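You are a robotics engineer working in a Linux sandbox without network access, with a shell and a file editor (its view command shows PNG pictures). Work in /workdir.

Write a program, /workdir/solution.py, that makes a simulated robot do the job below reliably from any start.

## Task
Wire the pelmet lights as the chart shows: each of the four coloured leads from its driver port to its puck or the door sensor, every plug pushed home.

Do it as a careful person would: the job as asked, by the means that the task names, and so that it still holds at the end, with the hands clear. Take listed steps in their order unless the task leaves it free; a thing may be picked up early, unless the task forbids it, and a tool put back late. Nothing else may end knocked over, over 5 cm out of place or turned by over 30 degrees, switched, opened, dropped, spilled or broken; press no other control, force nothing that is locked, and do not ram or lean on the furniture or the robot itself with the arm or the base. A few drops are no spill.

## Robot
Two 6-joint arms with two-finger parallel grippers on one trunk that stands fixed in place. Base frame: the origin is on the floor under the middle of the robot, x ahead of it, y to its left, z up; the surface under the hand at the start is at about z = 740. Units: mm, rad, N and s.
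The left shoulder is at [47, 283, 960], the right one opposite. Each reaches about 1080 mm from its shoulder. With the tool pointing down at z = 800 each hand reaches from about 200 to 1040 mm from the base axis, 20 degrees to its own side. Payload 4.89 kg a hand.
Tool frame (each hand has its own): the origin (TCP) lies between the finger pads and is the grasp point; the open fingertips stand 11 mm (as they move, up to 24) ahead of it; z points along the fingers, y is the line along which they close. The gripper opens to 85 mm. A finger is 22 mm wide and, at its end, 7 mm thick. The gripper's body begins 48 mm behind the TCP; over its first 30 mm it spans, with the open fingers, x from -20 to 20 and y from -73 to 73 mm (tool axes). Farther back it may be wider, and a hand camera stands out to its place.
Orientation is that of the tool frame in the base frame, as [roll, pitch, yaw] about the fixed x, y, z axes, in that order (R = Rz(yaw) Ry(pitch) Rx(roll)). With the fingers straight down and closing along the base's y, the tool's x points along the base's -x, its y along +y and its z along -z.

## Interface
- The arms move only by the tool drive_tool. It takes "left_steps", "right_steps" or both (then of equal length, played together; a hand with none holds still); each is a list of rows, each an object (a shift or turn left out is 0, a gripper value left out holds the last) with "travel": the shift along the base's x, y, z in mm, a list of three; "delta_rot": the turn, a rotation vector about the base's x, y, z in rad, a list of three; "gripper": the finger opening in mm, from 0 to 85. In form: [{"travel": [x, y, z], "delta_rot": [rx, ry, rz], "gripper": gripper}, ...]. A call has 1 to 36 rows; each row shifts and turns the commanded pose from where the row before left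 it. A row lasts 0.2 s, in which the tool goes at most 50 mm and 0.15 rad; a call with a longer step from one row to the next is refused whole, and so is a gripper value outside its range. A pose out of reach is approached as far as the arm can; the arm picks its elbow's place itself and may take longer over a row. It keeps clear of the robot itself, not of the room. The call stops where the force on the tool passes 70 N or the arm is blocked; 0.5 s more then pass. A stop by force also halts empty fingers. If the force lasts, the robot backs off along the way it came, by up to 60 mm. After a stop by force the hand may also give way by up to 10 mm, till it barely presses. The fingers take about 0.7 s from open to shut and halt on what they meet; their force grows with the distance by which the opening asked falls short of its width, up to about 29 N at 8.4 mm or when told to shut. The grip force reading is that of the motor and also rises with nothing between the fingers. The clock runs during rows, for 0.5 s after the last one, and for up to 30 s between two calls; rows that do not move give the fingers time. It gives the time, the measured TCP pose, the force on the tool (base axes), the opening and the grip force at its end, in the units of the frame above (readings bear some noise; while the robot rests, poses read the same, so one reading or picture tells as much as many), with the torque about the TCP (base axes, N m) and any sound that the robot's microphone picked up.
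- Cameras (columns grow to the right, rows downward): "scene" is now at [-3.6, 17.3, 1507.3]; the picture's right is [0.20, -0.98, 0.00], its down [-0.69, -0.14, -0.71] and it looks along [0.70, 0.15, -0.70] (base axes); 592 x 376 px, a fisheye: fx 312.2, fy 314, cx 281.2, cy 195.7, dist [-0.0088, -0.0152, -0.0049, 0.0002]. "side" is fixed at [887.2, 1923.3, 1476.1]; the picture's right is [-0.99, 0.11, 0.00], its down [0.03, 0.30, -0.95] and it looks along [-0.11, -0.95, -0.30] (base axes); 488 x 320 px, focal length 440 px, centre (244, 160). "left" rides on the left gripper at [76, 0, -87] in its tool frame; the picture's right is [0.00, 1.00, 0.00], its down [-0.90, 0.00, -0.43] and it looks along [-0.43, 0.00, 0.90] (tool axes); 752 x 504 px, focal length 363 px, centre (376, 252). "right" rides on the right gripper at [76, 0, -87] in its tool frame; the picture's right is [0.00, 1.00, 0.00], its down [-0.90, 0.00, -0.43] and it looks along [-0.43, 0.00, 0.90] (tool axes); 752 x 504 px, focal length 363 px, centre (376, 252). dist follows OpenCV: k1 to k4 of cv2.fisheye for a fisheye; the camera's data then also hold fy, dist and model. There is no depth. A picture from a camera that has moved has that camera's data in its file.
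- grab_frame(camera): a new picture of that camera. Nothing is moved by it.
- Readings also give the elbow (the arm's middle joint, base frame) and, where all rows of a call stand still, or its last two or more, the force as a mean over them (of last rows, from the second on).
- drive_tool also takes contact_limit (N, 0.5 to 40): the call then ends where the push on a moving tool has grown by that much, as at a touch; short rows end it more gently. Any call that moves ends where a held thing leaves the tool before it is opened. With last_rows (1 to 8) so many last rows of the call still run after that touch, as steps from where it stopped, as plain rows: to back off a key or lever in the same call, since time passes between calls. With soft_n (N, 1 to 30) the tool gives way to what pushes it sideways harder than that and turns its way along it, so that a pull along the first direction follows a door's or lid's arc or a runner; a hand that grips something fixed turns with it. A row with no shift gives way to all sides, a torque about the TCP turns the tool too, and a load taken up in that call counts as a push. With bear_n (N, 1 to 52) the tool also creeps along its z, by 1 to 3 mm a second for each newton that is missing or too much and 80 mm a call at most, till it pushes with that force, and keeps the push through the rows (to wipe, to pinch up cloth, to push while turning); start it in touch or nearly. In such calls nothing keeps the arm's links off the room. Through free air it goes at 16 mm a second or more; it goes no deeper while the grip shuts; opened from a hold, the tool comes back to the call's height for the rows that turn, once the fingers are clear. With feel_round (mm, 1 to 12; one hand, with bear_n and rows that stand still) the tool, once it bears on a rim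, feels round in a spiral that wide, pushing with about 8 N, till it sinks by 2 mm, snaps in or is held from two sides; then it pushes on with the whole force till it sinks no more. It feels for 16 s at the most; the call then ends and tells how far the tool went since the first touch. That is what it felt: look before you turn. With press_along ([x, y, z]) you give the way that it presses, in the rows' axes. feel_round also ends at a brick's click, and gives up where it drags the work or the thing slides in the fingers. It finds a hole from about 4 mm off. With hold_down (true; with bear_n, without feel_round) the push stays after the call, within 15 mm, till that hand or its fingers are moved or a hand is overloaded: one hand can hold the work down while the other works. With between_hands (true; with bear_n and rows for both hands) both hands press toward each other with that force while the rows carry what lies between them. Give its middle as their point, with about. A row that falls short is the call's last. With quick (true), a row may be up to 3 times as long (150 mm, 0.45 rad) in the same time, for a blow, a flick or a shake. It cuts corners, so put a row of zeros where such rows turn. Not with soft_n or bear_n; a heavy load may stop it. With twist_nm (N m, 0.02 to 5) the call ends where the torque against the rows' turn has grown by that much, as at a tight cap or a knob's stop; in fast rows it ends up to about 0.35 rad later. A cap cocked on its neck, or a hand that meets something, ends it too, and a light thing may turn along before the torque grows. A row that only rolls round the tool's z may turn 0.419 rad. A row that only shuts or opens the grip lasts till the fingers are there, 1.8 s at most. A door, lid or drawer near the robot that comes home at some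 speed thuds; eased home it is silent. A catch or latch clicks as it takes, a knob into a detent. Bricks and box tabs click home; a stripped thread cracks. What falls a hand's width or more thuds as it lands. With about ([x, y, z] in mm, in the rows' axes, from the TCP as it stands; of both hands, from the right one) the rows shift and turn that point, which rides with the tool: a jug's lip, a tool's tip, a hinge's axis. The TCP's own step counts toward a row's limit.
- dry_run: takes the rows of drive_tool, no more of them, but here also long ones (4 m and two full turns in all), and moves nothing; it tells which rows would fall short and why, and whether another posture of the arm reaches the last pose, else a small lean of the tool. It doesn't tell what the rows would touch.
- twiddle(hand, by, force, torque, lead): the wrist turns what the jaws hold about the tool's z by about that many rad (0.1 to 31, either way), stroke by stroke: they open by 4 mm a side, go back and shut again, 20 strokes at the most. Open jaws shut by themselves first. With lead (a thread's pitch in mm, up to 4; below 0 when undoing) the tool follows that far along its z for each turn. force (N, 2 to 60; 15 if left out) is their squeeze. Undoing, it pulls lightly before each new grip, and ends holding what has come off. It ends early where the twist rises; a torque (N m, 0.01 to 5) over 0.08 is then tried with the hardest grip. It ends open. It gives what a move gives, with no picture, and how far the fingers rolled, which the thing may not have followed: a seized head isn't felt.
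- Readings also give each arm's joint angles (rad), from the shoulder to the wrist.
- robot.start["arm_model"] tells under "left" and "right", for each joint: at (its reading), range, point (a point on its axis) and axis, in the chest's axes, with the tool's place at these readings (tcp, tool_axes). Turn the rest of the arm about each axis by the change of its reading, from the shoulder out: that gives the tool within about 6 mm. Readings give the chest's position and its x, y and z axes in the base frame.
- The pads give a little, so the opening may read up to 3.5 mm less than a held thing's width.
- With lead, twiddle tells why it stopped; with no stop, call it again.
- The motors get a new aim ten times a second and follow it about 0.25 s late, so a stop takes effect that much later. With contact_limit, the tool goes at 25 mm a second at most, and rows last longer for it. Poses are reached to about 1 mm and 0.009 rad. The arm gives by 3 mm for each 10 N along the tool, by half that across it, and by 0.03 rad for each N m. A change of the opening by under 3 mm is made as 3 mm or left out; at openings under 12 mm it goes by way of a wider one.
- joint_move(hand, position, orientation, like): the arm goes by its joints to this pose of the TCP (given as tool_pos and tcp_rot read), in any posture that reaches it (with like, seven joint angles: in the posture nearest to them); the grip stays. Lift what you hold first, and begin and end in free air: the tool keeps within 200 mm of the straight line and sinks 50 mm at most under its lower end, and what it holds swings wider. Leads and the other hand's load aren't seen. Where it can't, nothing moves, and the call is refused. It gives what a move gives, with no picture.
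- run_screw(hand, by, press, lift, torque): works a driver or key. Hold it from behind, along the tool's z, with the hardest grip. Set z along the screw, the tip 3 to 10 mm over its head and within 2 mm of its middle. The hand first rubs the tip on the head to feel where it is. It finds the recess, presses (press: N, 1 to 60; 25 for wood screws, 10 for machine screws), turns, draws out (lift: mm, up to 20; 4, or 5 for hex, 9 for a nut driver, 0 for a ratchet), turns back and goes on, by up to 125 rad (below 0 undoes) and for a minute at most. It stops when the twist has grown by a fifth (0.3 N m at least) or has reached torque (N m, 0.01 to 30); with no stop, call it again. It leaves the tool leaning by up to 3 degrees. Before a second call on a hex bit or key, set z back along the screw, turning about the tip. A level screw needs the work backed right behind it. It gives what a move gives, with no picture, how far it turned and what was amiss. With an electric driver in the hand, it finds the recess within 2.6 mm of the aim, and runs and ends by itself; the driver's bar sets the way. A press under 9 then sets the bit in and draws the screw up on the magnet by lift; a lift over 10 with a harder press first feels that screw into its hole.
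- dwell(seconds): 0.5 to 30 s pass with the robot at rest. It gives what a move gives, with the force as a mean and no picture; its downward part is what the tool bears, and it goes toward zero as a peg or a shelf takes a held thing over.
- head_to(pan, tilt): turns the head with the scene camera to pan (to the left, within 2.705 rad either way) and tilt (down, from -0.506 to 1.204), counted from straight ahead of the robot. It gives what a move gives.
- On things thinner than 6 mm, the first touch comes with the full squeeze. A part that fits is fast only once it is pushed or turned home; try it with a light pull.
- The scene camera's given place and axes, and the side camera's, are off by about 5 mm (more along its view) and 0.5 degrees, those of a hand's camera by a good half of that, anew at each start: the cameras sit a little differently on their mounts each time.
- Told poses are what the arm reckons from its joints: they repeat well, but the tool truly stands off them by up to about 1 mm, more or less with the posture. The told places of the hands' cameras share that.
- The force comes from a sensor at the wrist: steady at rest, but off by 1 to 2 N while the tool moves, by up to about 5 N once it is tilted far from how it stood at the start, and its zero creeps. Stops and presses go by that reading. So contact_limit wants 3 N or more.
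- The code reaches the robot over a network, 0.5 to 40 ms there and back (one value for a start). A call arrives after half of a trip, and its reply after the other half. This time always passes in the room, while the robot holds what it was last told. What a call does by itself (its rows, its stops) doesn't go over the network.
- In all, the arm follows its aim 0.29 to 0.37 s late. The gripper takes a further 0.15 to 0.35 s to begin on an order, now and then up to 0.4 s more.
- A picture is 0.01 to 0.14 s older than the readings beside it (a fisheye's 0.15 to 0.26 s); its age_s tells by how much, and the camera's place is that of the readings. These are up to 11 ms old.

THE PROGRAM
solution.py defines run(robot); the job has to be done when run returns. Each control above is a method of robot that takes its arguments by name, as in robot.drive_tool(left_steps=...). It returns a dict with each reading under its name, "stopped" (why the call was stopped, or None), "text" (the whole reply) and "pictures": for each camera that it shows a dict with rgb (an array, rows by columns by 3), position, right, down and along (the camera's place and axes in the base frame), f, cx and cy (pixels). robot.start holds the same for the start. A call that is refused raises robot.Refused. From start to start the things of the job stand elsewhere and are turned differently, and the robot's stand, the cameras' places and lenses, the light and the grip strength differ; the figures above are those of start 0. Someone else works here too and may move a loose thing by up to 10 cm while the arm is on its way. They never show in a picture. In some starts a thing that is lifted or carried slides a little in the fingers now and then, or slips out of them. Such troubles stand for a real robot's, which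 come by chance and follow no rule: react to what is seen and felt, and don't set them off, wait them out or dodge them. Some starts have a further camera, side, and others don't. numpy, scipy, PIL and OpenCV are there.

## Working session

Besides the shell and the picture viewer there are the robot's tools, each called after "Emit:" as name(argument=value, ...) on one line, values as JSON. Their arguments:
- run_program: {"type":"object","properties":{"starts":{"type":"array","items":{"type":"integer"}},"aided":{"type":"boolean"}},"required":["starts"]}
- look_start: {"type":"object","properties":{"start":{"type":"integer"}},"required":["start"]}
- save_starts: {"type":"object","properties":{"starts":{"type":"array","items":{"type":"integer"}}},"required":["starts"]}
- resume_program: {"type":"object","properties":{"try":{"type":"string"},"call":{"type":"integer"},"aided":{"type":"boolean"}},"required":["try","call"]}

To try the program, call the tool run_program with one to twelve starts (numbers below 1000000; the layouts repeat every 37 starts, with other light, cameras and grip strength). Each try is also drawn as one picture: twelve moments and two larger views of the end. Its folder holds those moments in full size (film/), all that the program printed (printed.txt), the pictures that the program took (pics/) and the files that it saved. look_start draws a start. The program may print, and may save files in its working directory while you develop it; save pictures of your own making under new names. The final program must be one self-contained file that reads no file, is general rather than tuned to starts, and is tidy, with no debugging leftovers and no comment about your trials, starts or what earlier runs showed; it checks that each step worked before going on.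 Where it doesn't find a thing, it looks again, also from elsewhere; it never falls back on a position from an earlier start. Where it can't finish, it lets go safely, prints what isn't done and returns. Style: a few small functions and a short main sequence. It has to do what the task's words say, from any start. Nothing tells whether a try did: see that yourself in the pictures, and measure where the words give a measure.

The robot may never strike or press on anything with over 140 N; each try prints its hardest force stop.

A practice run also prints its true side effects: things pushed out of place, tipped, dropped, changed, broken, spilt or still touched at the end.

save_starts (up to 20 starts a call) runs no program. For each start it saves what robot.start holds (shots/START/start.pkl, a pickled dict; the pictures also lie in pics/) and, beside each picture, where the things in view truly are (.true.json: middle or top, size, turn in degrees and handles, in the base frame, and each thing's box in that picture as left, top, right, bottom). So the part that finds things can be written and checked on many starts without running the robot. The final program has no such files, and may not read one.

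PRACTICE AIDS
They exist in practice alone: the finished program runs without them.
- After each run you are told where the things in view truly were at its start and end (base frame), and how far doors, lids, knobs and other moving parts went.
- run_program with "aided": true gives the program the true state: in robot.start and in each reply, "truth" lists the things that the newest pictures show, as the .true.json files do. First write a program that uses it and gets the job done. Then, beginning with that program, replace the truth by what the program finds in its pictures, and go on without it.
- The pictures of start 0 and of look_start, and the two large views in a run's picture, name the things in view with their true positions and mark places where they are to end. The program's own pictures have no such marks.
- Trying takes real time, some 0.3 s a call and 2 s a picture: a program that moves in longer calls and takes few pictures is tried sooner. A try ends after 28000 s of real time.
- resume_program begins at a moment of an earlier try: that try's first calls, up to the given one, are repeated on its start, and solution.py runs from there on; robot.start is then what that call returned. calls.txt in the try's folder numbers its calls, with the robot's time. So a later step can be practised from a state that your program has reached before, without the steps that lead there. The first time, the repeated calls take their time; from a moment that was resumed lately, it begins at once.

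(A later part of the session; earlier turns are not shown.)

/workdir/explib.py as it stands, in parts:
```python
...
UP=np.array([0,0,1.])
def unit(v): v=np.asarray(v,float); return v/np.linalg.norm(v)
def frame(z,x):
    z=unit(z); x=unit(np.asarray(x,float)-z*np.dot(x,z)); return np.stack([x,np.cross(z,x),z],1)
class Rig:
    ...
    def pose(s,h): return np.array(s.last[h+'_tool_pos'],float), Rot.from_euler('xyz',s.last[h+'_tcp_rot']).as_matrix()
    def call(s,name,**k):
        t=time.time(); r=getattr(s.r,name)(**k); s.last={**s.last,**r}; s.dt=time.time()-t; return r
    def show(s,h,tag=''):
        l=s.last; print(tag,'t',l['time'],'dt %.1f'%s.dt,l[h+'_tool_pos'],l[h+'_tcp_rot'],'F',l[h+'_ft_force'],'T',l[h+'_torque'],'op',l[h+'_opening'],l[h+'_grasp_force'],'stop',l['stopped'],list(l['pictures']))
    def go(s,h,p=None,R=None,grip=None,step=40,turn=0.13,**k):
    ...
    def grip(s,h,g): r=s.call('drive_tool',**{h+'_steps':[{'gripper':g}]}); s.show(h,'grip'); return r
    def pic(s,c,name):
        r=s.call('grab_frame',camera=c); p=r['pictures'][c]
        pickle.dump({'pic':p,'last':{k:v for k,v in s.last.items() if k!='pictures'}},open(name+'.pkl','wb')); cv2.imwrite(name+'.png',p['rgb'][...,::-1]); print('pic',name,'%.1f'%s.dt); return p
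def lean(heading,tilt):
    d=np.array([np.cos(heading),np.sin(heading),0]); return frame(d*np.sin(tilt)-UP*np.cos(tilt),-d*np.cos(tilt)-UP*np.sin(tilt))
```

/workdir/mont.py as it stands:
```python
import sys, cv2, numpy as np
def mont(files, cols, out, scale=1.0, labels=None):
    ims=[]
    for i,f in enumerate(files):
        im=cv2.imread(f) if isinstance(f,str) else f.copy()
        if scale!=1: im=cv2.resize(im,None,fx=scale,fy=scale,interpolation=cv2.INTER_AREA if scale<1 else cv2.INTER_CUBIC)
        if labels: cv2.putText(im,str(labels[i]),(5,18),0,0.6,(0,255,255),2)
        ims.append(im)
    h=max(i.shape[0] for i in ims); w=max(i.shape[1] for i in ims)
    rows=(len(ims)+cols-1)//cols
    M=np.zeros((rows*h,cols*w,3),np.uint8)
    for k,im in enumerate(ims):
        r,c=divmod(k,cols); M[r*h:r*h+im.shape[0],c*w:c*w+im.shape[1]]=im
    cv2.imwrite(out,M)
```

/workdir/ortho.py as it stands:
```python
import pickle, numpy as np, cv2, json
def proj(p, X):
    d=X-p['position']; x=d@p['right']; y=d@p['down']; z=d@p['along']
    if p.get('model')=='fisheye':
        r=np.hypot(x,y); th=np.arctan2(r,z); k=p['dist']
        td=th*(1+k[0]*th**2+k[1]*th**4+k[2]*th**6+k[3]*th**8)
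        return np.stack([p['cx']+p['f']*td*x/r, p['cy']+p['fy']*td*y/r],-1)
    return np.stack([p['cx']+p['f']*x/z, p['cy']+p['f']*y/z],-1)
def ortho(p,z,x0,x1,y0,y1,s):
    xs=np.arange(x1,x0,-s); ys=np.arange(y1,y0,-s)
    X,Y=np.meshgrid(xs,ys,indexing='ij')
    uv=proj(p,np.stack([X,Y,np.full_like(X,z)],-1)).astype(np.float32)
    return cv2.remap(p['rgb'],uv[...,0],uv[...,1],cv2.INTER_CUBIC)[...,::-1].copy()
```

Emit:
run_program(starts=[0], aided=true)

```text
start 0: the program ran to its end; ended at 20 s after 25 calls; force stops 0; side effects: none; picture: runs/004_start0/film.png
truly, at the start (base frame, mm): blue lighting lead middle [680.0, -327.0, 743.0]; blue lead plug middle [693.0, -161.0, 746.0], turned -6.0 degrees; blue lead plug middle [658.0, -491.0, 746.0], turned 174.0 degrees; green lighting lead middle [757.0, 164.0, 743.0]; green lead plug middle [762.0, -3.0, 746.0], turned -177.0 degrees; green lead plug middle [744.0, 329.0, 746.0], turned 3.0 degrees; black lighting lead middle [674.0, 140.0, 743.0]; black lead plug middle [692.0, -25.0, 746.0], turned -172.0 degrees; black lead plug middle [647.0, 304.0, 746.0], turned 8.0 degrees; red lighting lead middle [788.0, -342.0, 743.0]; red lead plug middle [743.0, -178.0, 746.0], turned 21.0 degrees; red lead plug middle [864.0, -492.0, 746.0], turned -159.0 degrees
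truly, at the end (base frame, mm): blue lighting lead middle [680.0, -327.0, 743.0]; blue lead plug middle [693.0, -161.0, 746.0], turned -6.0 degrees; green lighting lead middle [757.0, 164.0, 743.0]; green lead plug middle [762.0, -3.0, 746.0], turned -177.0 degrees; black lighting lead middle [674.0, 140.0, 743.0]; black lead plug middle [692.0, -25.0, 746.0], turned -172.0 degrees; red lighting lead middle [788.0, -342.0, 743.0]; red lead plug middle [743.0, -178.0, 746.0], turned 21.0 degrees; lighting chart middle [1040.0, -51.0, 873.0], turned -89.0 degrees
t_opening: 85.3
left_grasp_force: 0.0
left_joint angles: [0.098, 0.262, 0.0, 1.545, 1.806, 1.571, 0.098]
left_elbow: [169.1, 401.9, 1371.0]
right_tool_pos: [799.9, -329.7, 899.8]
right_tcp_rot: [-3.138, -0.002, -3.138]
right_ft_force: [0.1, -0.3, 0.2]
right_torque: [0.03, 0.02, -0.01]
right_opening: 85.3
right_grasp_force: 0.0
right_joint angles: [-0.058, 0.688, 0.0, 1.264, 1.951, 1.574, -0.061]
right_elbow: [330.1, -429.3, 1288.1]
right joints allow a turn about the tool's z of: [2.967, -2.967]
chest position: [-0.1, 0.1, 960.1]
chest axes: [[1.0, 0.0001, 0.0], [-0.0001, 1.0, 0.0], [0.0, 0.0, 1.0]]
head pan, tilt: [0.206, 0.777]
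dict_keys(['stopped', 'text', 'time', 'left_tool_pos', 'left_tcp_rot', 'left_ft_force', 'left_torque', 'left_opening', 'left_grasp_force', 'left_joint angles', 'left_elbow', 'right_tool_pos', 'right_tcp_rot', 'right_ft_force', 'right_torque', 'right_opening', 'right_grasp_force', 'right_joint angles', 'right_elbow', "right joints allow a turn about the tool's z of", 'chest position', 'chest axes', 'head pan, tilt', 'truth', 'pictures'])
pic a0 0.6
go t 3.2 dt 0.8 [850.0, -269.7, 859.6] [3.14, -0.003, 3.136] F [1.5, 0.0, 0.2] T [-0.01, 0.17, 0.01] op 85.3 0.2 stop None []
pic a1 0.5
go t 4.8 dt 0.9 [850.2, -100.3, 870.1] [-3.138, 0.0, -3.138] F [0.8, 0.0, -0.3] T [0.01, 0.12, 0.01] op 85.3 0.0 stop None []
pic a2 0.5
go t 6.1 dt 0.8 [849.7, -20.0, 870.2] [3.136, -0.002, 3.137] F [0.4, -0.5, 0.5] T [0.07, 0.04, 0.01] op 85.3 0.1 stop None []
pic a3 0.8
go t 8.4 dt 1.1 [779.7, -180.2, 850.3] [-3.138, 0.805, -3.135] F [0.6, 1.8, 2.5] T [-0.1, 0.31, -0.19] op 85.3 0.1 stop None []
pic a4 0.5
go t 9.4 dt 0.5 [760.0, -180.0, 800.0] [3.14, 0.698, 3.14] F [0.9, 1.4, 2.2] T [-0.08, 0.31, -0.11] op 85.3 0.0 stop None []
pic a5 0.4
go t 11.5 dt 1.0 [850.1, 170.4, 869.9] [3.14, -0.004, -3.141] F [0.3, -0.2, 0.2] T [0.02, 0.04, 0.0] op 85.3 0.0 stop None []
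pic b0 0.8
go t 12.8 dt 0.7 [850.1, 79.5, 869.9] [3.14, 0.0, -3.141] F [0.0, -0.3, -0.3] T [0.04, 0.01, 0.01] op 85.3 0.0 stop None []
pic b1 0.5
go t 14.9 dt 1.1 [779.6, 120.9, 830.4] [-3.138, 0.705, 3.14] F [1.6, -0.4, -2.6] T [0.04, -0.07, 0.09] op 85.3 0.0 stop None []
pic b2 0.5
go t 18.8 dt 1.9 [762.4, -0.6, 800.1] [-3.141, -0.78, -1.573] F [2.1, -0.6, 2.6] T [0.28, 0.17, -0.26] op 85.3 0.1 stop None []
pic b3 0.8
go t 19.6 dt 0.6 [763.1, -0.9, 772.7] [-3.126, -0.785, -1.583] F [1.4, -2.2, 9.6] T [0.26, -0.23, -0.25] op 85.5 0.3 stop None []
pic b4 0.5
pic s0 0.4
pic s1 0.7
pic a6 0.6
```

```bash
cd /workdir; ls runs/004_start0 runs/004_start0/*/ | head -80; python3 -c "
from mont import *
d='runs/004_start0/'
import glob
f=lambda n: glob.glob(d+'**/'+n+'.png',recursive=True)[0]
mont([f(n) for n in ['a1','a2','a4','a5','b2','b4']],2,'viz/a.png',1)
mont([f(n) for n in ['s0','s1','a6']],3,'viz/b.png',1)
"
```

```text
runs/004_start0:
a0.pkl
a0.png
a1.pkl
a1.png
a2.pkl
a2.png
a3.pkl
a3.png
a4.pkl
a4.png
a5.pkl
a5.png
a6.pkl
a6.png
b0.pkl
b0.png
b1.pkl
b1.png
b2.pkl
b2.png
b3.pkl
b3.png
b4.pkl
b4.png
calls.txt
film
film.png
pics
printed.txt
s0.pkl
s0.png
s1.pkl
s1.png
solution.py

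runs/004_start0/film/:
00_0s.png
01_0s.png
02_6s.png
03_6s.png
04_12s.png
05_12s.png
06_19s.png
07_19s.png
08_20s.png
09_20s.png
10_20s.png
11_20s.png

runs/004_start0/pics/:
000_left.json
000_left.png
000_right.json
000_right.png
000_scene.json
000_scene.png
000_side.json
000_side.png
002_right.json
002_right.png
004_right.json
004_right.png
006_right.json
006_right.png
009_right.json
009_right.png
011_right.json
011_right.png
013_right.json
013_right.png
016_left.json
016_left.png
018_left.json
018_left.png
020_left.json
020_left.png
023_left.json
023_left.png
025_left.json
```

View /workdir/viz/a.png

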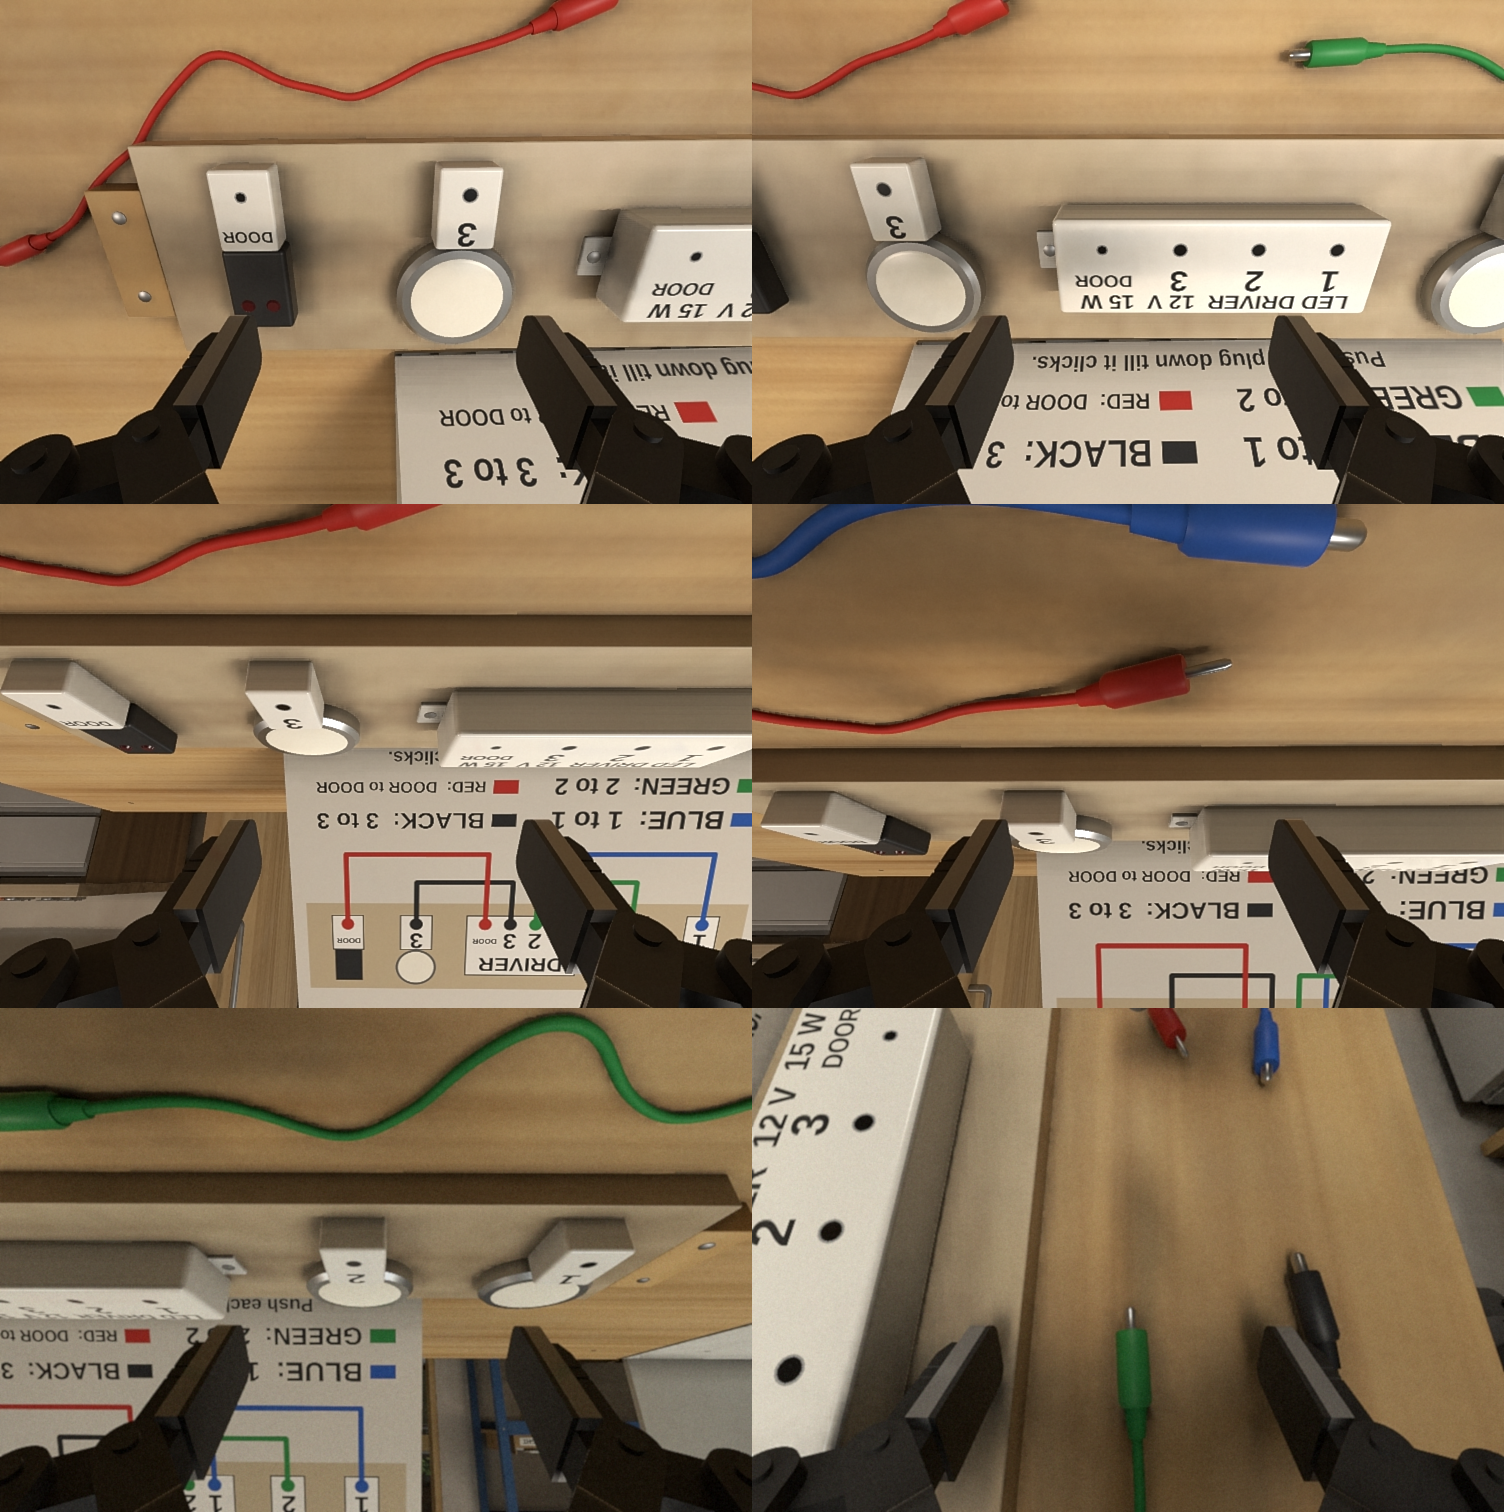

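View /workdir/viz/b.png

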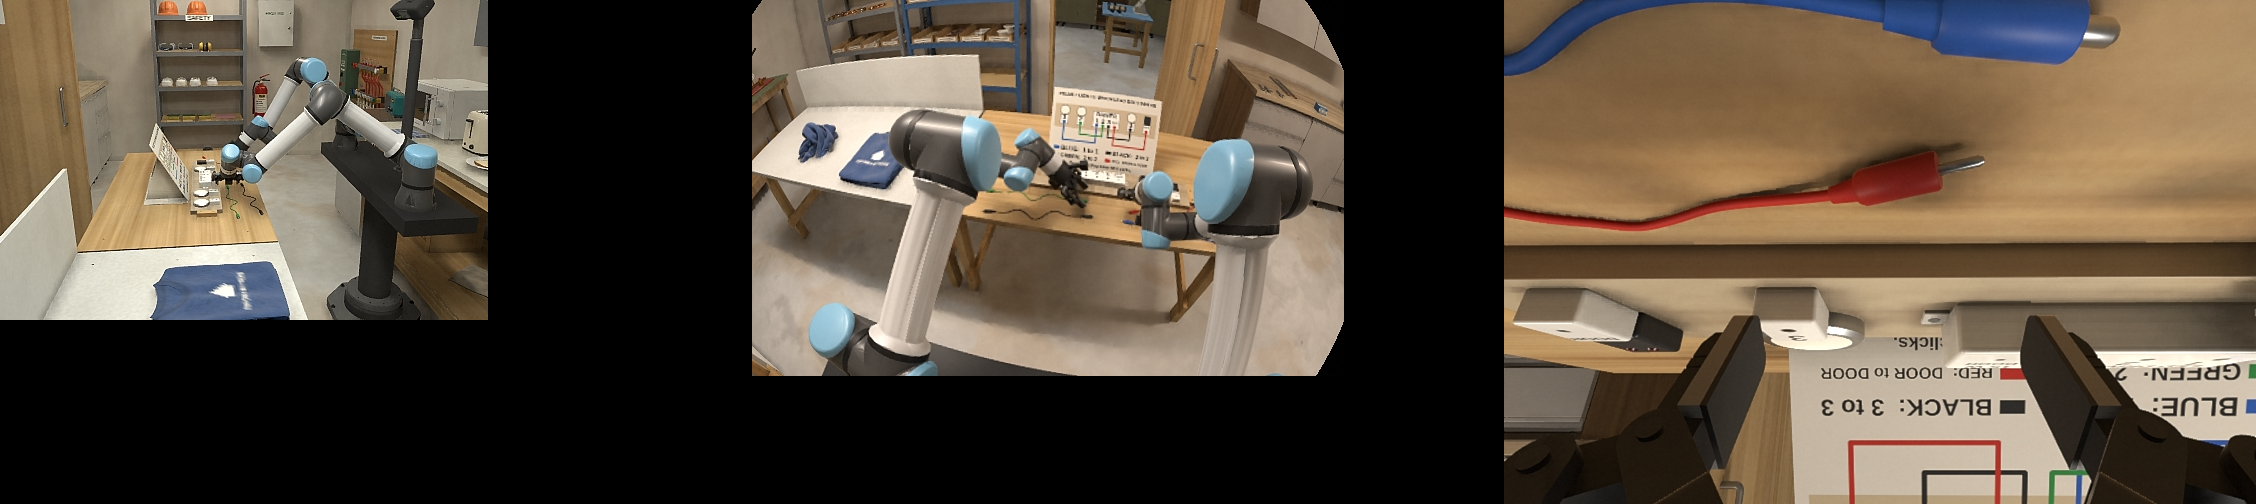

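```bash
cd /workdir; cat > geo.py <<'E'
import pickle, numpy as np, cv2
from ortho import proj
from scipy.spatial.transform import Rotation as Rot
def load(d,n): 
    x=pickle.load(open(f'{d}/{n}.pkl','rb')); return x['pic'],x['last']
def ray(p,uv):
    d=p['along']+p['right']*(uv[0]-p['cx'])/p['f']+p['down']*(uv[1]-p['cy'])/p['f']; return d/np.linalg.norm(d)
def onz(p,uv,z): d=ray(p,uv); return p['position']+d*(z-p['position'][2])/d[2]
def tri(obs):
    A=np.zeros((3,3));b=np.zeros(3)
    for p,uv in obs:
        d=ray(p,uv); M=np.eye(3)-np.outer(d,d); A+=M; b+=M@p['position']
    X=np.linalg.solve(A,b); return X,[np.round(proj(p,X)-uv,1) for p,uv in obs]
def blob(p,uv,r=12):
    g=p['rgb'].astype(float).mean(-1); u,v=int(uv[0]),int(uv[1]); w=g[v-r:v+r+1,u-r:u+r+1]
    hi=np.percentile(w,75); lo=w.min(); m=(w<(hi+lo)/2).astype(np.uint8)
    n,l,st,c=cv2.connectedComponentsWithStats(m); k=1+np.argmin(np.linalg.norm(c[1:]-r,axis=1))
    return c[k]+[u-r,v-r], st[k,4]
E
python3 -c "
from geo import *
np.set_printoptions(precision=1,suppress=True)
d='runs/004_start0'
P={n:load(d,n)[0] for n in 'a0 a1 a2 a3 a4 a5 b0 b1 b2 b3 b4'.split()}
def T(name,obs,ref=True):
    o=[(P[n],blob(P[n],uv)[0] if ref else np.array(uv,float)) for n,uv in obs]
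    X,e=tri(o); print(name,X,e); return X
S={}
S['sens']=T('sens',[('a1',(240,198)),('a4',(55,203))])
S['p3']=T('p3',[('a1',(470,195)),('a2',(132,189)),('a4',(283,203))])
S['dD']=T('dD',[('a1',(696,257)),('a2',(350,250)),('a4',(496,244))])
for n,uv in (('d3',(428,250)),('d2',(506,250)),('d1',(585,250))):
    S[n]=onz(P['a2'],blob(P['a2'],uv)[0],S['dD'][2]); print(n,S[n])
for n,uv in (('p2',(353,256)),('p1',(589,257))):
    S[n]=onz(P['b2'],blob(P['b2'],uv)[0],S['p3'][2]); print(n,S[n])
for k,X in S.items():
    o=[]
    for n,p in P.items():
        uv=proj(p,X)
        if 20<uv[0]<730 and 20<uv[1]<310 and n not in('a5',):
            b,a=blob(p,uv)
            if np.linalg.norm(b-uv)<10: o.append((p,b,n,a))
    for h in 'ab':
        oo=[x for x in o if x[2][0]==h]
        if len(oo)>1:
            Y,e=tri([x[:2] for x in oo]); print(k,h,Y,[x[2] for x in oo],np.abs(e).max(), [round(float(2*np.sqrt(x[3]/np.pi)*np.dot(Y-x[0]['position'],x[0]['along'])/363),1) for x in oo])
for n in ('a1','a4','b2','b4'):
    p,l=load(d,n); h='right' if n[0]=='a' else 'left'; R=Rot.from_euler('xyz',l[h+'_tcp_rot']).as_matrix()
    print(n,R.T@(p['position']-l[h+'_tool_pos']),np.round(1000*R.T@p['along']),np.round(1000*R.T@p['right']))
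T('corner top',[('a1',(128,147)),('a0',proj(P['a0'],onz(P['a1'],(128,147),760)))],False)
for z in (755,758,760,762,765,770): print(z,onz(P['a1'],(400,142),z)[0],onz(P['a4'],(400,141),z)[0],onz(P['a5'],(400,276),z)[0])
for z in (740,744,748,752): print(z,onz(P['a1'],(400,138),z)[0],onz(P['a4'],(400,111),z)[0],onz(P['a5'],(400,242),z)[0])
print('red',[onz(P['a5'],uv,746) for uv in [(480,159),(436,170),(352,187),(330,195)]])
print('green',[onz(P['b4'],uv,746) for uv in [(379,298),(380,322),(382,402),(386,432)]])
print('back',onz(P['a1'],(300,349),760),onz(P['a1'],(128,147),760),onz(P['a1'],(87,192),755))
print('driver',[onz(P['a2'],uv,790) for uv in [(302,220),(639,221),(610,312),(311,312)]])
print('p3',[onz(P['a1'],uv,780) for uv in [(436,168),(502,168),(494,249),(438,249)]])
"

```

```text
sens [ 822.8 -335.1  778.2] [array([-1.3, -0.9]), array([1.9, 0.3])]
p3 [ 823.1 -225.   777.9] [array([-1.1,  0.4]), array([-0.4, -0.9]), array([1.3, 0.5])]
dD [ 851.7 -114.3  788.1] [array([-0.8,  0.5]), array([ 0.6, -1.1]), array([-0.2,  0.6])]
d3 [852.3 -74.3 788.1]
d2 [852.2 -34.1 788.1]
d1 [852.    6.3 788.1]
p2 [825.6 108.9 777.9]
p1 [826.7 221.9 777.9]
sens a [ 823.1 -335.   778.3] ['a0', 'a1', 'a4'] 2.5 [4.3, 4.5, 3.3]
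p3 a [ 823.2 -224.9  778.1] ['a0', 'a1', 'a2', 'a4'] 1.5 [6.3, 6.6, 6.7, 4.3]
dD a [ 851.8 -114.3  788.5] ['a0', 'a1', 'a2', 'a3', 'a4'] 1.2 [4.4, 4.5, 4.5, 4.6, 2.7]
d3 a [851.9 -74.2 788.2] ['a2', 'a3', 'a4'] 1.4 [6.4, 6.4, 4.0]
d3 b [852.9 -78.  788.8] ['b3', 'b4'] 0.4 [5.3, 3.8]
d2 a [851.7 -34.  788.2] ['a2', 'a3', 'a4'] 2.1 [6.4, 6.4, 3.9]
d1 a [851.6   6.4 788.1] ['a2', 'a3', 'a4'] 2.8 [6.3, 6.4, 3.9]
p2 b [824.9 108.8 778.2] ['b0', 'b1', 'b2'] 0.4 [6.5, 6.7, 4.0]
p1 b [825.2 220.  778.6] ['b0', 'b1', 'b2'] 1.8 [6.7, 6.7, 3.8]
a1 [ 77.4  -0.2 -86.8] [-431.    1.  902.] [  -0. 1000.   -1.]
a4 [ 76.7  -0.3 -87.7] [-430.    1.  903.] [   0. 1000.   -1.]
b2 [ 75.7  -0.6 -86.8] [-431.   -1.  902.] [  -1. 1000.    1.]
b4 [ 77.   -0.2 -86.8] [-430.   -0.  903.] [  -1. 1000.   -0.]
corner top [ 802.4 -393.2  760. ] [array([0., 0.]), array([-0.,  0.])]
755 801.6098854499555 804.9329261908915 810.4081245969363
758 801.1603569721378 800.7176605304483 802.4541346162833
760 800.8606713202595 797.9074834234862 797.1514746291814
762 800.560985668381 795.097306316524 791.8488146420794
765 800.1114571905633 790.8820406560808 783.8948246614265
770 799.3622430608672 783.8565978886755 770.6381746936715
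740 801.7348116236725 802.9575553323805 803.4202400751091
744 801.1765384073381 798.1334601568233 795.2282276841356
748 800.6182651910036 793.3093649812661 787.0362152931623
752 800.0599919746693 788.4852698057089 778.844202902189
red [array([ 733.7, -148.3,  746. ]), array([ 739. , -160.9,  746. ]), array([ 748.3, -188.2,  746. ]), array([ 753.2, -196.3,  746. ])]
green [array([762.4, -25. , 746. ]), array([762. , -15.5, 746. ]), array([761.5,  13.3, 746. ]), array([760.1,  23.2, 746. ])]
back [ 930.9 -319.5  760. ] [ 802.4 -393.1  760. ] [ 826.7 -425.6  755. ]
driver [array([ 835.4, -137.3,  790. ]), array([835.5,  27.7, 790. ]), array([889.1,  28.5, 790. ]), array([ 889.7, -137. ,  790. ])]
p3 [array([ 809.5, -241.9,  780. ]), array([ 809.7, -211.7,  780. ]), array([ 850.6, -209.9,  780. ]), array([ 850.4, -238.2,  780. ])]
```

```bash
cd /workdir; cat explib.py > solution.py; cat >> solution.py <<'E'
def grasp_frame(a,tilt):
    a=unit(a); return frame(a*np.sin(tilt)-UP*np.cos(tilt), a*np.cos(tilt)+UP*np.sin(tilt))
def run(robot):
    g=Rig(robot); h='left'; T=np.radians(45)
    g.go('right',[760,-200,900],grasp_frame([0.3,1,0],0.3))
    c=np.array([761.8,-3,746.]); a=unit([0.03,-1,0]); R=grasp_frame(a,T)
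    corner=np.array([-11,0,23.5]); cp=c-a*6.5
    p=cp-R@corner; p[2]+=-6
    g.go(h,p+UP*60,R,grip=28); g.pic(h,'g0')
    g.go(h,p+UP*6,R)
    r=g.go(h,p-UP*5,R,contact_limit=4,step=2); print('touch',g.pose(h)[0]-p)
    g.go(h,g.pose(h)[0]+UP*1.5,R); g.pic(h,'g1')
    g.grip(h,0); g.pic(h,'g2')
    p1,R1=g.pose(h); tip=R1.T@(c+a*23-p1); ax=R1.T@a; print('tip',tip,ax)
    g.go(h,p1+UP*100); g.pic(h,'g3')
    RI=lean(0,np.pi/2-T); S=np.array([852,-34.5,788.])
    g.go(h,[760,0,880],RI); g.pic(h,'g4'); g.pic('right','r0');  g.pic('scene','s0')
    g.go(h,S+UP*12-RI@tip,RI); g.pic(h,'g5'); g.pic('right','r1')
    g.go(h,S+UP*3-RI@tip,RI); g.pic(h,'g6'); g.pic('right','r2')
    for k in range(12):
        r=g.call('drive_tool',left_steps=[{'travel':[0,0,-2]}]); g.show(h,'push'); print([l for l in r['text'].split('\n') if 'ound' in l or 'lick' in l], S[2]-(g.pose(h)[0]+RI@tip)[2])
        if r['left_ft_force'][2]>45: break
    g.pic(h,'g7'); g.pic('right','r3')
    g.grip(h,26); g.go(h,g.pose(h)[0]-RI[:,2]*80); g.pic(h,'g8'); g.pic('right','r4'); 
    g.go(h,[700,200,1000],lean(0,0),grip=85); g.pic(h,'g9'); g.pic('right','r5'); g.pic('side','s1')
E
```

```text
(no output)
```

Emit:
run_program(starts=[0], aided=true)

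```text
start 0: the program ran to its end; ended at 36 s after 43 calls; force stops 0; side effects: none; picture: runs/005_start0/film.png
truly, at the start (base frame, mm): blue lighting lead middle [680.0, -327.0, 743.0]; blue lead plug middle [693.0, -161.0, 746.0], turned -6.0 degrees; blue lead plug middle [658.0, -491.0, 746.0], turned 174.0 degrees; green lighting lead middle [757.0, 164.0, 743.0]; green lead plug middle [762.0, -3.0, 746.0], turned -177.0 degrees; green lead plug middle [744.0, 329.0, 746.0], turned 3.0 degrees; black lighting lead middle [674.0, 140.0, 743.0]; black lead plug middle [692.0, -25.0, 746.0], turned -172.0 degrees; black lead plug middle [647.0, 304.0, 746.0], turned 8.0 degrees; red lighting lead middle [788.0, -342.0, 743.0]; red lead plug middle [743.0, -178.0, 746.0], turned 21.0 degrees; red lead plug middle [864.0, -492.0, 746.0], turned -159.0 degrees
truly, at the end (base frame, mm): blue lighting lead middle [680.0, -327.0, 743.0]; blue lead plug middle [693.0, -161.0, 746.0], turned -6.0 degrees; green lighting lead middle [853.0, 81.0, 815.0]; green lead plug middle [856.0, -34.0, 807.0], turned -170.0 degrees; green lead plug middle [783.0, 209.0, 750.0], turned 10.0 degrees; black lighting lead middle [674.0, 140.0, 743.0]; black lead plug middle [692.0, -25.0, 746.0], turned -172.0 degrees; black lead plug middle [647.0, 304.0, 746.0], turned 8.0 degrees; red lighting lead middle [788.0, -342.0, 743.0]; red lead plug middle [743.0, -178.0, 746.0], turned 21.0 degrees; lighting chart middle [1040.0, -51.0, 873.0], turned -89.0 degrees
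] op 12.5 28.8 stop None []
pic g5 0.5
pic r1 0.6
go t 20.0 dt 1.4 [832.5, -35.2, 829.6] [3.142, 0.792, -3.141] F [0.9, -0.2, -3.0] T [0.0, -0.19, 0.08] op 12.5 28.9 stop None []
pic g6 0.5
pic r2 0.7
push t 20.9 dt 1.1 [832.5, -35.4, 827.1] [3.142, 0.792, -3.141] F [1.1, -0.3, -3.1] T [0.0, -0.19, 0.1] op 12.5 28.5 stop None []
[] -0.4068273388591024
push t 21.8 dt 1.0 [832.8, -35.2, 825.2] [3.142, 0.792, -3.141] F [1.2, -0.8, -3.1] T [0.05, -0.18, 0.14] op 12.5 28.9 stop None []
[] 1.4931726611408749
push t 22.6 dt 1.0 [832.8, -35.2, 824.7] [-3.14, 0.794, -3.141] F [1.1, -0.5, -0.9] T [0.04, -0.2, 0.13] op 12.5 29.1 stop None []
[] 1.9931726611408749
push t 23.5 dt 0.7 [832.6, -35.4, 824.6] [-3.14, 0.797, -3.142] F [0.8, -0.1, 2.6] T [0.05, -0.29, 0.13] op 12.5 29.1 stop None []
[] 2.0931726611408976
push t 24.3 dt 1.3 [832.5, -35.4, 824.5] [-3.14, 0.801, -3.14] F [0.5, 0.3, 6.0] T [0.08, -0.34, 0.14] op 12.5 28.9 stop None []
[] 2.1931726611409204
push t 25.2 dt 0.7 [832.4, -35.5, 824.4] [-3.138, 0.805, -3.14] F [0.2, 0.6, 9.1] T [0.04, -0.42, 0.11] op 12.5 28.8 stop None []
[] 2.293172661140943
push t 26.0 dt 0.9 [832.2, -35.7, 824.3] [-3.138, 0.808, -3.138] F [0.2, 0.8, 12.3] T [0.06, -0.44, 0.13] op 12.5 28.3 stop None []
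[] 2.393172661140966
push t 26.9 dt 1.0 [832.7, -35.6, 824.1] [-3.135, 0.811, -3.137] F [-0.5, -0.9, 14.6] T [0.02, -0.51, 0.12] op 12.5 28.9 stop None []
[] 2.5931726611408976
push t 27.7 dt 0.7 [832.7, -35.5, 824.1] [-3.133, 0.817, -3.134] F [0.6, -0.6, 17.5] T [0.02, -0.6, 0.12] op 12.5 29.3 stop None []
[] 2.5931726611408976
push t 28.6 dt 1.0 [833.0, -35.7, 822.5] [-3.131, 0.818, -3.135] F [1.5, -0.7, 17.5] T [0.01, -0.63, 0.11] op 12.5 28.5 stop None []
[] 4.19317266114092
push t 29.4 dt 1.6 [833.5, -35.6, 820.5] [-3.133, 0.818, -3.135] F [2.8, -0.7, 17.7] T [0.01, -0.61, 0.13] op 12.5 29.0 stop None []
[] 6.19317266114092
push t 30.3 dt 1.1 [832.9, -35.4, 818.6] [-3.133, 0.818, -3.135] F [2.1, 0.0, 17.7] T [0.04, -0.59, 0.14] op 12.5 29.1 stop None []
[] 8.093172661140898
pic g7 0.6
pic r3 0.7
grip t 32.4 dt 2.1 [832.8, -35.5, 818.5] [-3.133, 0.818, -3.135] F [1.7, -0.7, -3.3] T [0.05, -0.18, 0.14] op 26.0 0.0 stop None []
go t 33.5 dt 0.6 [776.5, -34.6, 861.3] [3.14, 0.787, 3.138] F [1.3, -0.6, -3.3] T [0.05, -0.2, 0.12] op 26.0 0.1 stop None []
pic g8 0.6
pic r4 0.5
go t 35.8 dt 1.1 [699.0, 199.2, 1001.3] [-3.138, 0.005, -3.14] F [0.2, 0.0, -0.1] T [0.0, 0.04, 0.02] op 85.3 0.0 stop None []
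pic g9 1.0
pic r5 0.6
pic s1 0.4
```

```bash
cd /workdir; head -24 runs/005_start0/printed.txt | grep -v ^pic; python3 -c "
from mont import *
d='runs/005_start0/'
mont([d+n+'.png' for n in ['g1','g2','g4','r0','g6','r2','g7','r3','r4','g9']],2,'viz/a.png',1,['g1','g2','g4','r0','g6','r2','g7','r3','r4','g9'])
"
```

```text
go t 3.7 dt 2.0 [760.6, -199.8, 899.1] [-3.138, -0.304, 1.274] F [1.7, -1.1, 0.0] T [0.15, 0.23, 0.09] op 85.3 0.0 stop None []
go t 7.1 dt 2.0 [761.5, 11.6, 823.5] [3.14, -0.783, -1.541] F [1.6, -1.3, 2.4] T [0.31, 0.12, -0.19] op 28.1 0.1 stop None []
go t 8.2 dt 0.6 [761.4, 12.5, 771.8] [-3.14, -0.786, -1.543] F [1.7, -0.8, 2.2] T [0.25, 0.12, -0.21] op 28.1 0.0 stop None []
go t 10.1 dt 1.1 [761.1, 12.7, 764.4] [3.141, -0.785, -1.541] F [1.6, -1.4, 3.2] T [0.28, 0.14, -0.19] op 28.1 0.2 stop stopped in row 7 (left hand): the force on the tool changed by as much as was asked; the commanded pose now lies on the row's line, as far along as the tool got []
touch [-0.24004189  0.36806306  0.00481605]
go t 10.9 dt 0.5 [761.4, 12.7, 765.5] [-3.14, -0.785, -1.541] F [1.6, -0.8, 2.4] T [0.27, 0.12, -0.2] op 28.1 0.0 stop None []
grip t 12.4 dt 1.3 [761.4, 12.7, 765.6] [-3.14, -0.786, -1.543] F [1.8, -1.0, 2.6] T [0.29, 0.13, -0.21] op 12.5 28.8 stop None []
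tip [13.48445799  0.05169772 41.23595156] [ 0.70667939 -0.00106782  0.70753311]
go t 13.7 dt 2.0 [761.0, 12.8, 865.4] [-3.14, -0.787, -1.541] F [1.6, -0.9, 1.7] T [0.22, 0.13, -0.21] op 12.5 28.6 stop None []
go t 17.8 dt 7.0 [759.2, -1.0, 881.1] [-3.14, 0.785, -3.141] F [1.5, -0.1, -3.6] T [-0.02, -0.19, 0.07] op 12.5 29.0 stop None []
go t 19.1 dt 2.0 [832.2, -34.2, 838.9] [-3.14, 0.783, -3.14] F [1.3, 0.0, -3.4] T [-0.03, -0.19, 0.06] op 12.5 28.8 stop None []
go t 20.0 dt 1.4 [832.5, -35.2, 829.6] [3.142, 0.792, -3.141] F [0.9, -0.2, -3.0] T [0.0, -0.19, 0.08] op 12.5 28.9 stop None []
push t 20.9 dt 1.1 [832.5, -35.4, 827.1] [3.142, 0.792, -3.141] F [1.1, -0.3, -3.1] T [0.0, -0.19, 0.1] op 12.5 28.5 stop None []
```

View /workdir/viz/a.png

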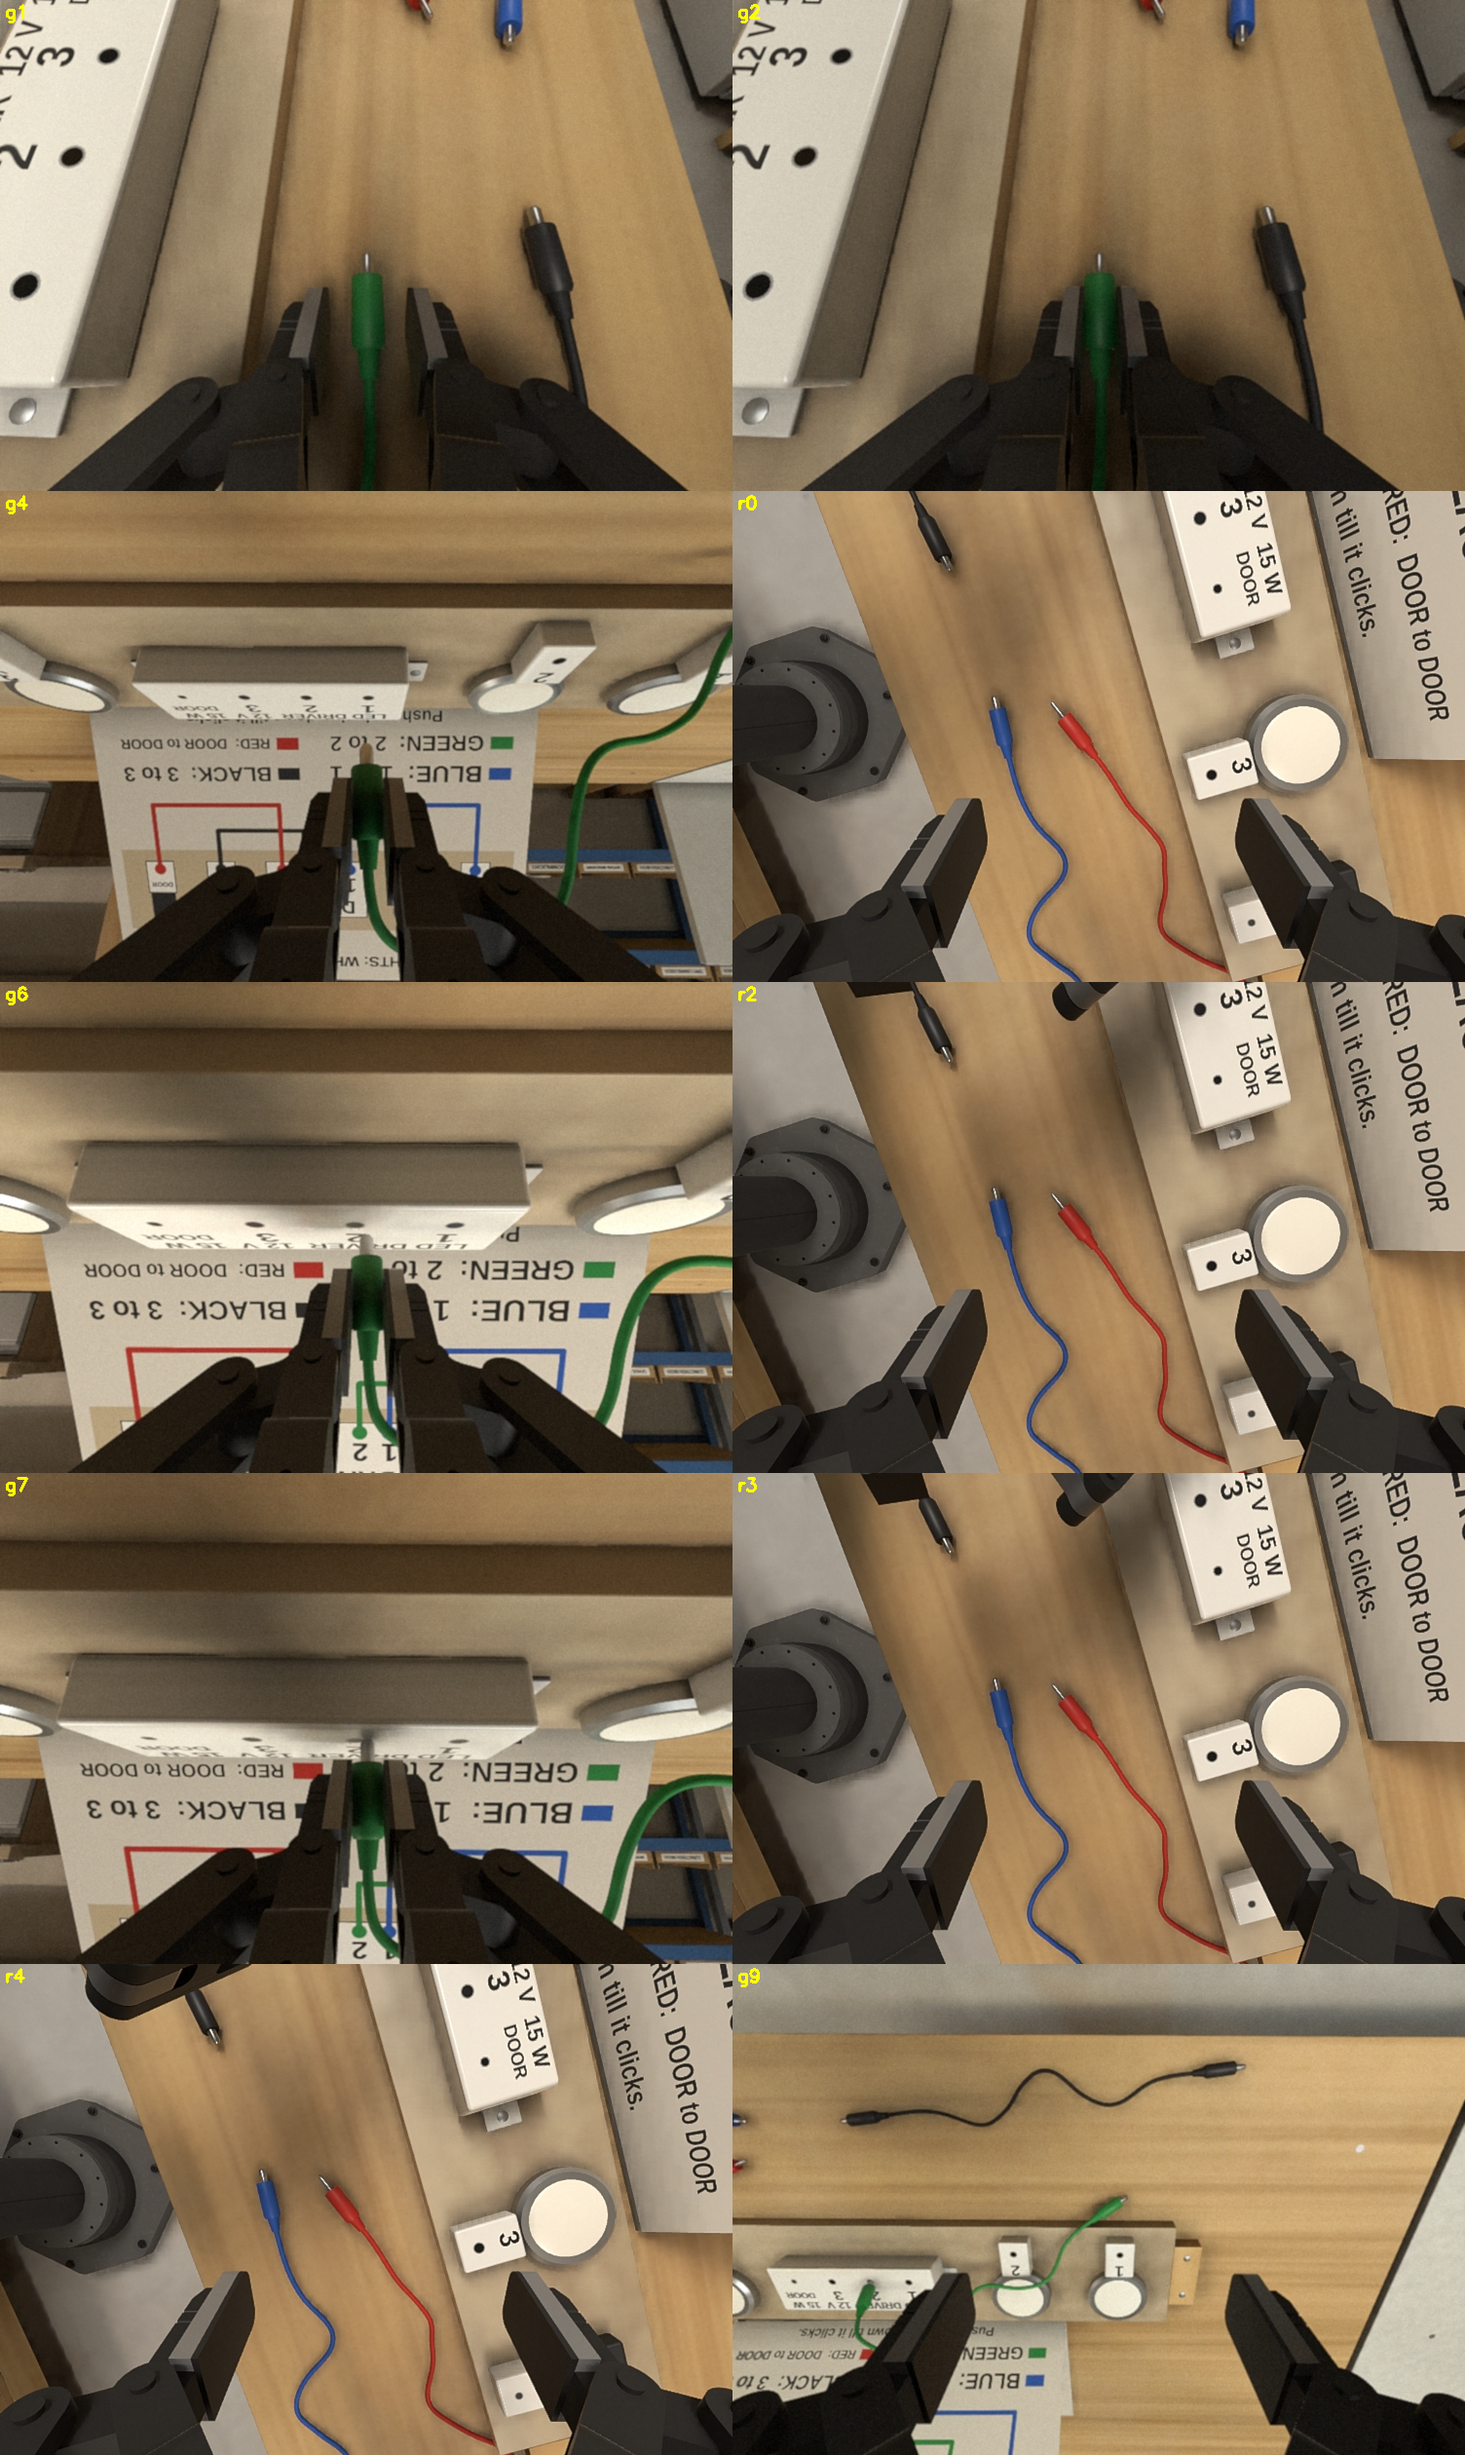

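```bash
cd /workdir; sed -n 14,24p runs/005_start0/calls.txt | cut -c1-150; cat explib.py > solution.py; cat >> solution.py <<'E'
def run(robot):
    g=Rig(robot); h='left'; T=np.radians(45); g.dt=0
    tip=np.array([13.48,0.05,41.24])
    RI=lean(0,np.pi/2-T); S=np.array([852.5,-37.7,788.])
    g.go('right',[800,-170,880],frame([0.1,0.6,-1],[0,-1,0]))
    g.go(h,S+UP*3-RI@tip,RI); g.pic(h,'g6'); g.pic('right','r2')
    for k in range(14):
        r=g.call('drive_tool',left_steps=[{'travel':[0,0,-2]}]); print(r['left_tool_pos'],r['left_ft_force'],r['left_torque'],[l for l in r['text'].split('\n') if 'ound' in l or 'lick' in l], S[2]-(g.pose(h)[0]+RI@tip)[2])
        if k==4: g.pic(h,'g6b'); g.pic('right','r2b')
        if r['left_ft_force'][2]>45: break
    g.pic(h,'g7'); g.pic('right','r3')
    g.grip(h,26); g.go(h,g.pose(h)[0]-RI[:,2]*80); g.pic(h,'g8'); g.pic('right','r4'); 
E
```

```text
14 17.8 s grab_frame
15 17.8 s grab_frame
16 19.1 s drive_tool
17 19.1 s grab_frame
18 19.1 s grab_frame
19 20.0 s drive_tool
20 20.0 s grab_frame
21 20.0 s grab_frame
22 20.9 s drive_tool
23 21.8 s drive_tool
24 22.6 s drive_tool
```

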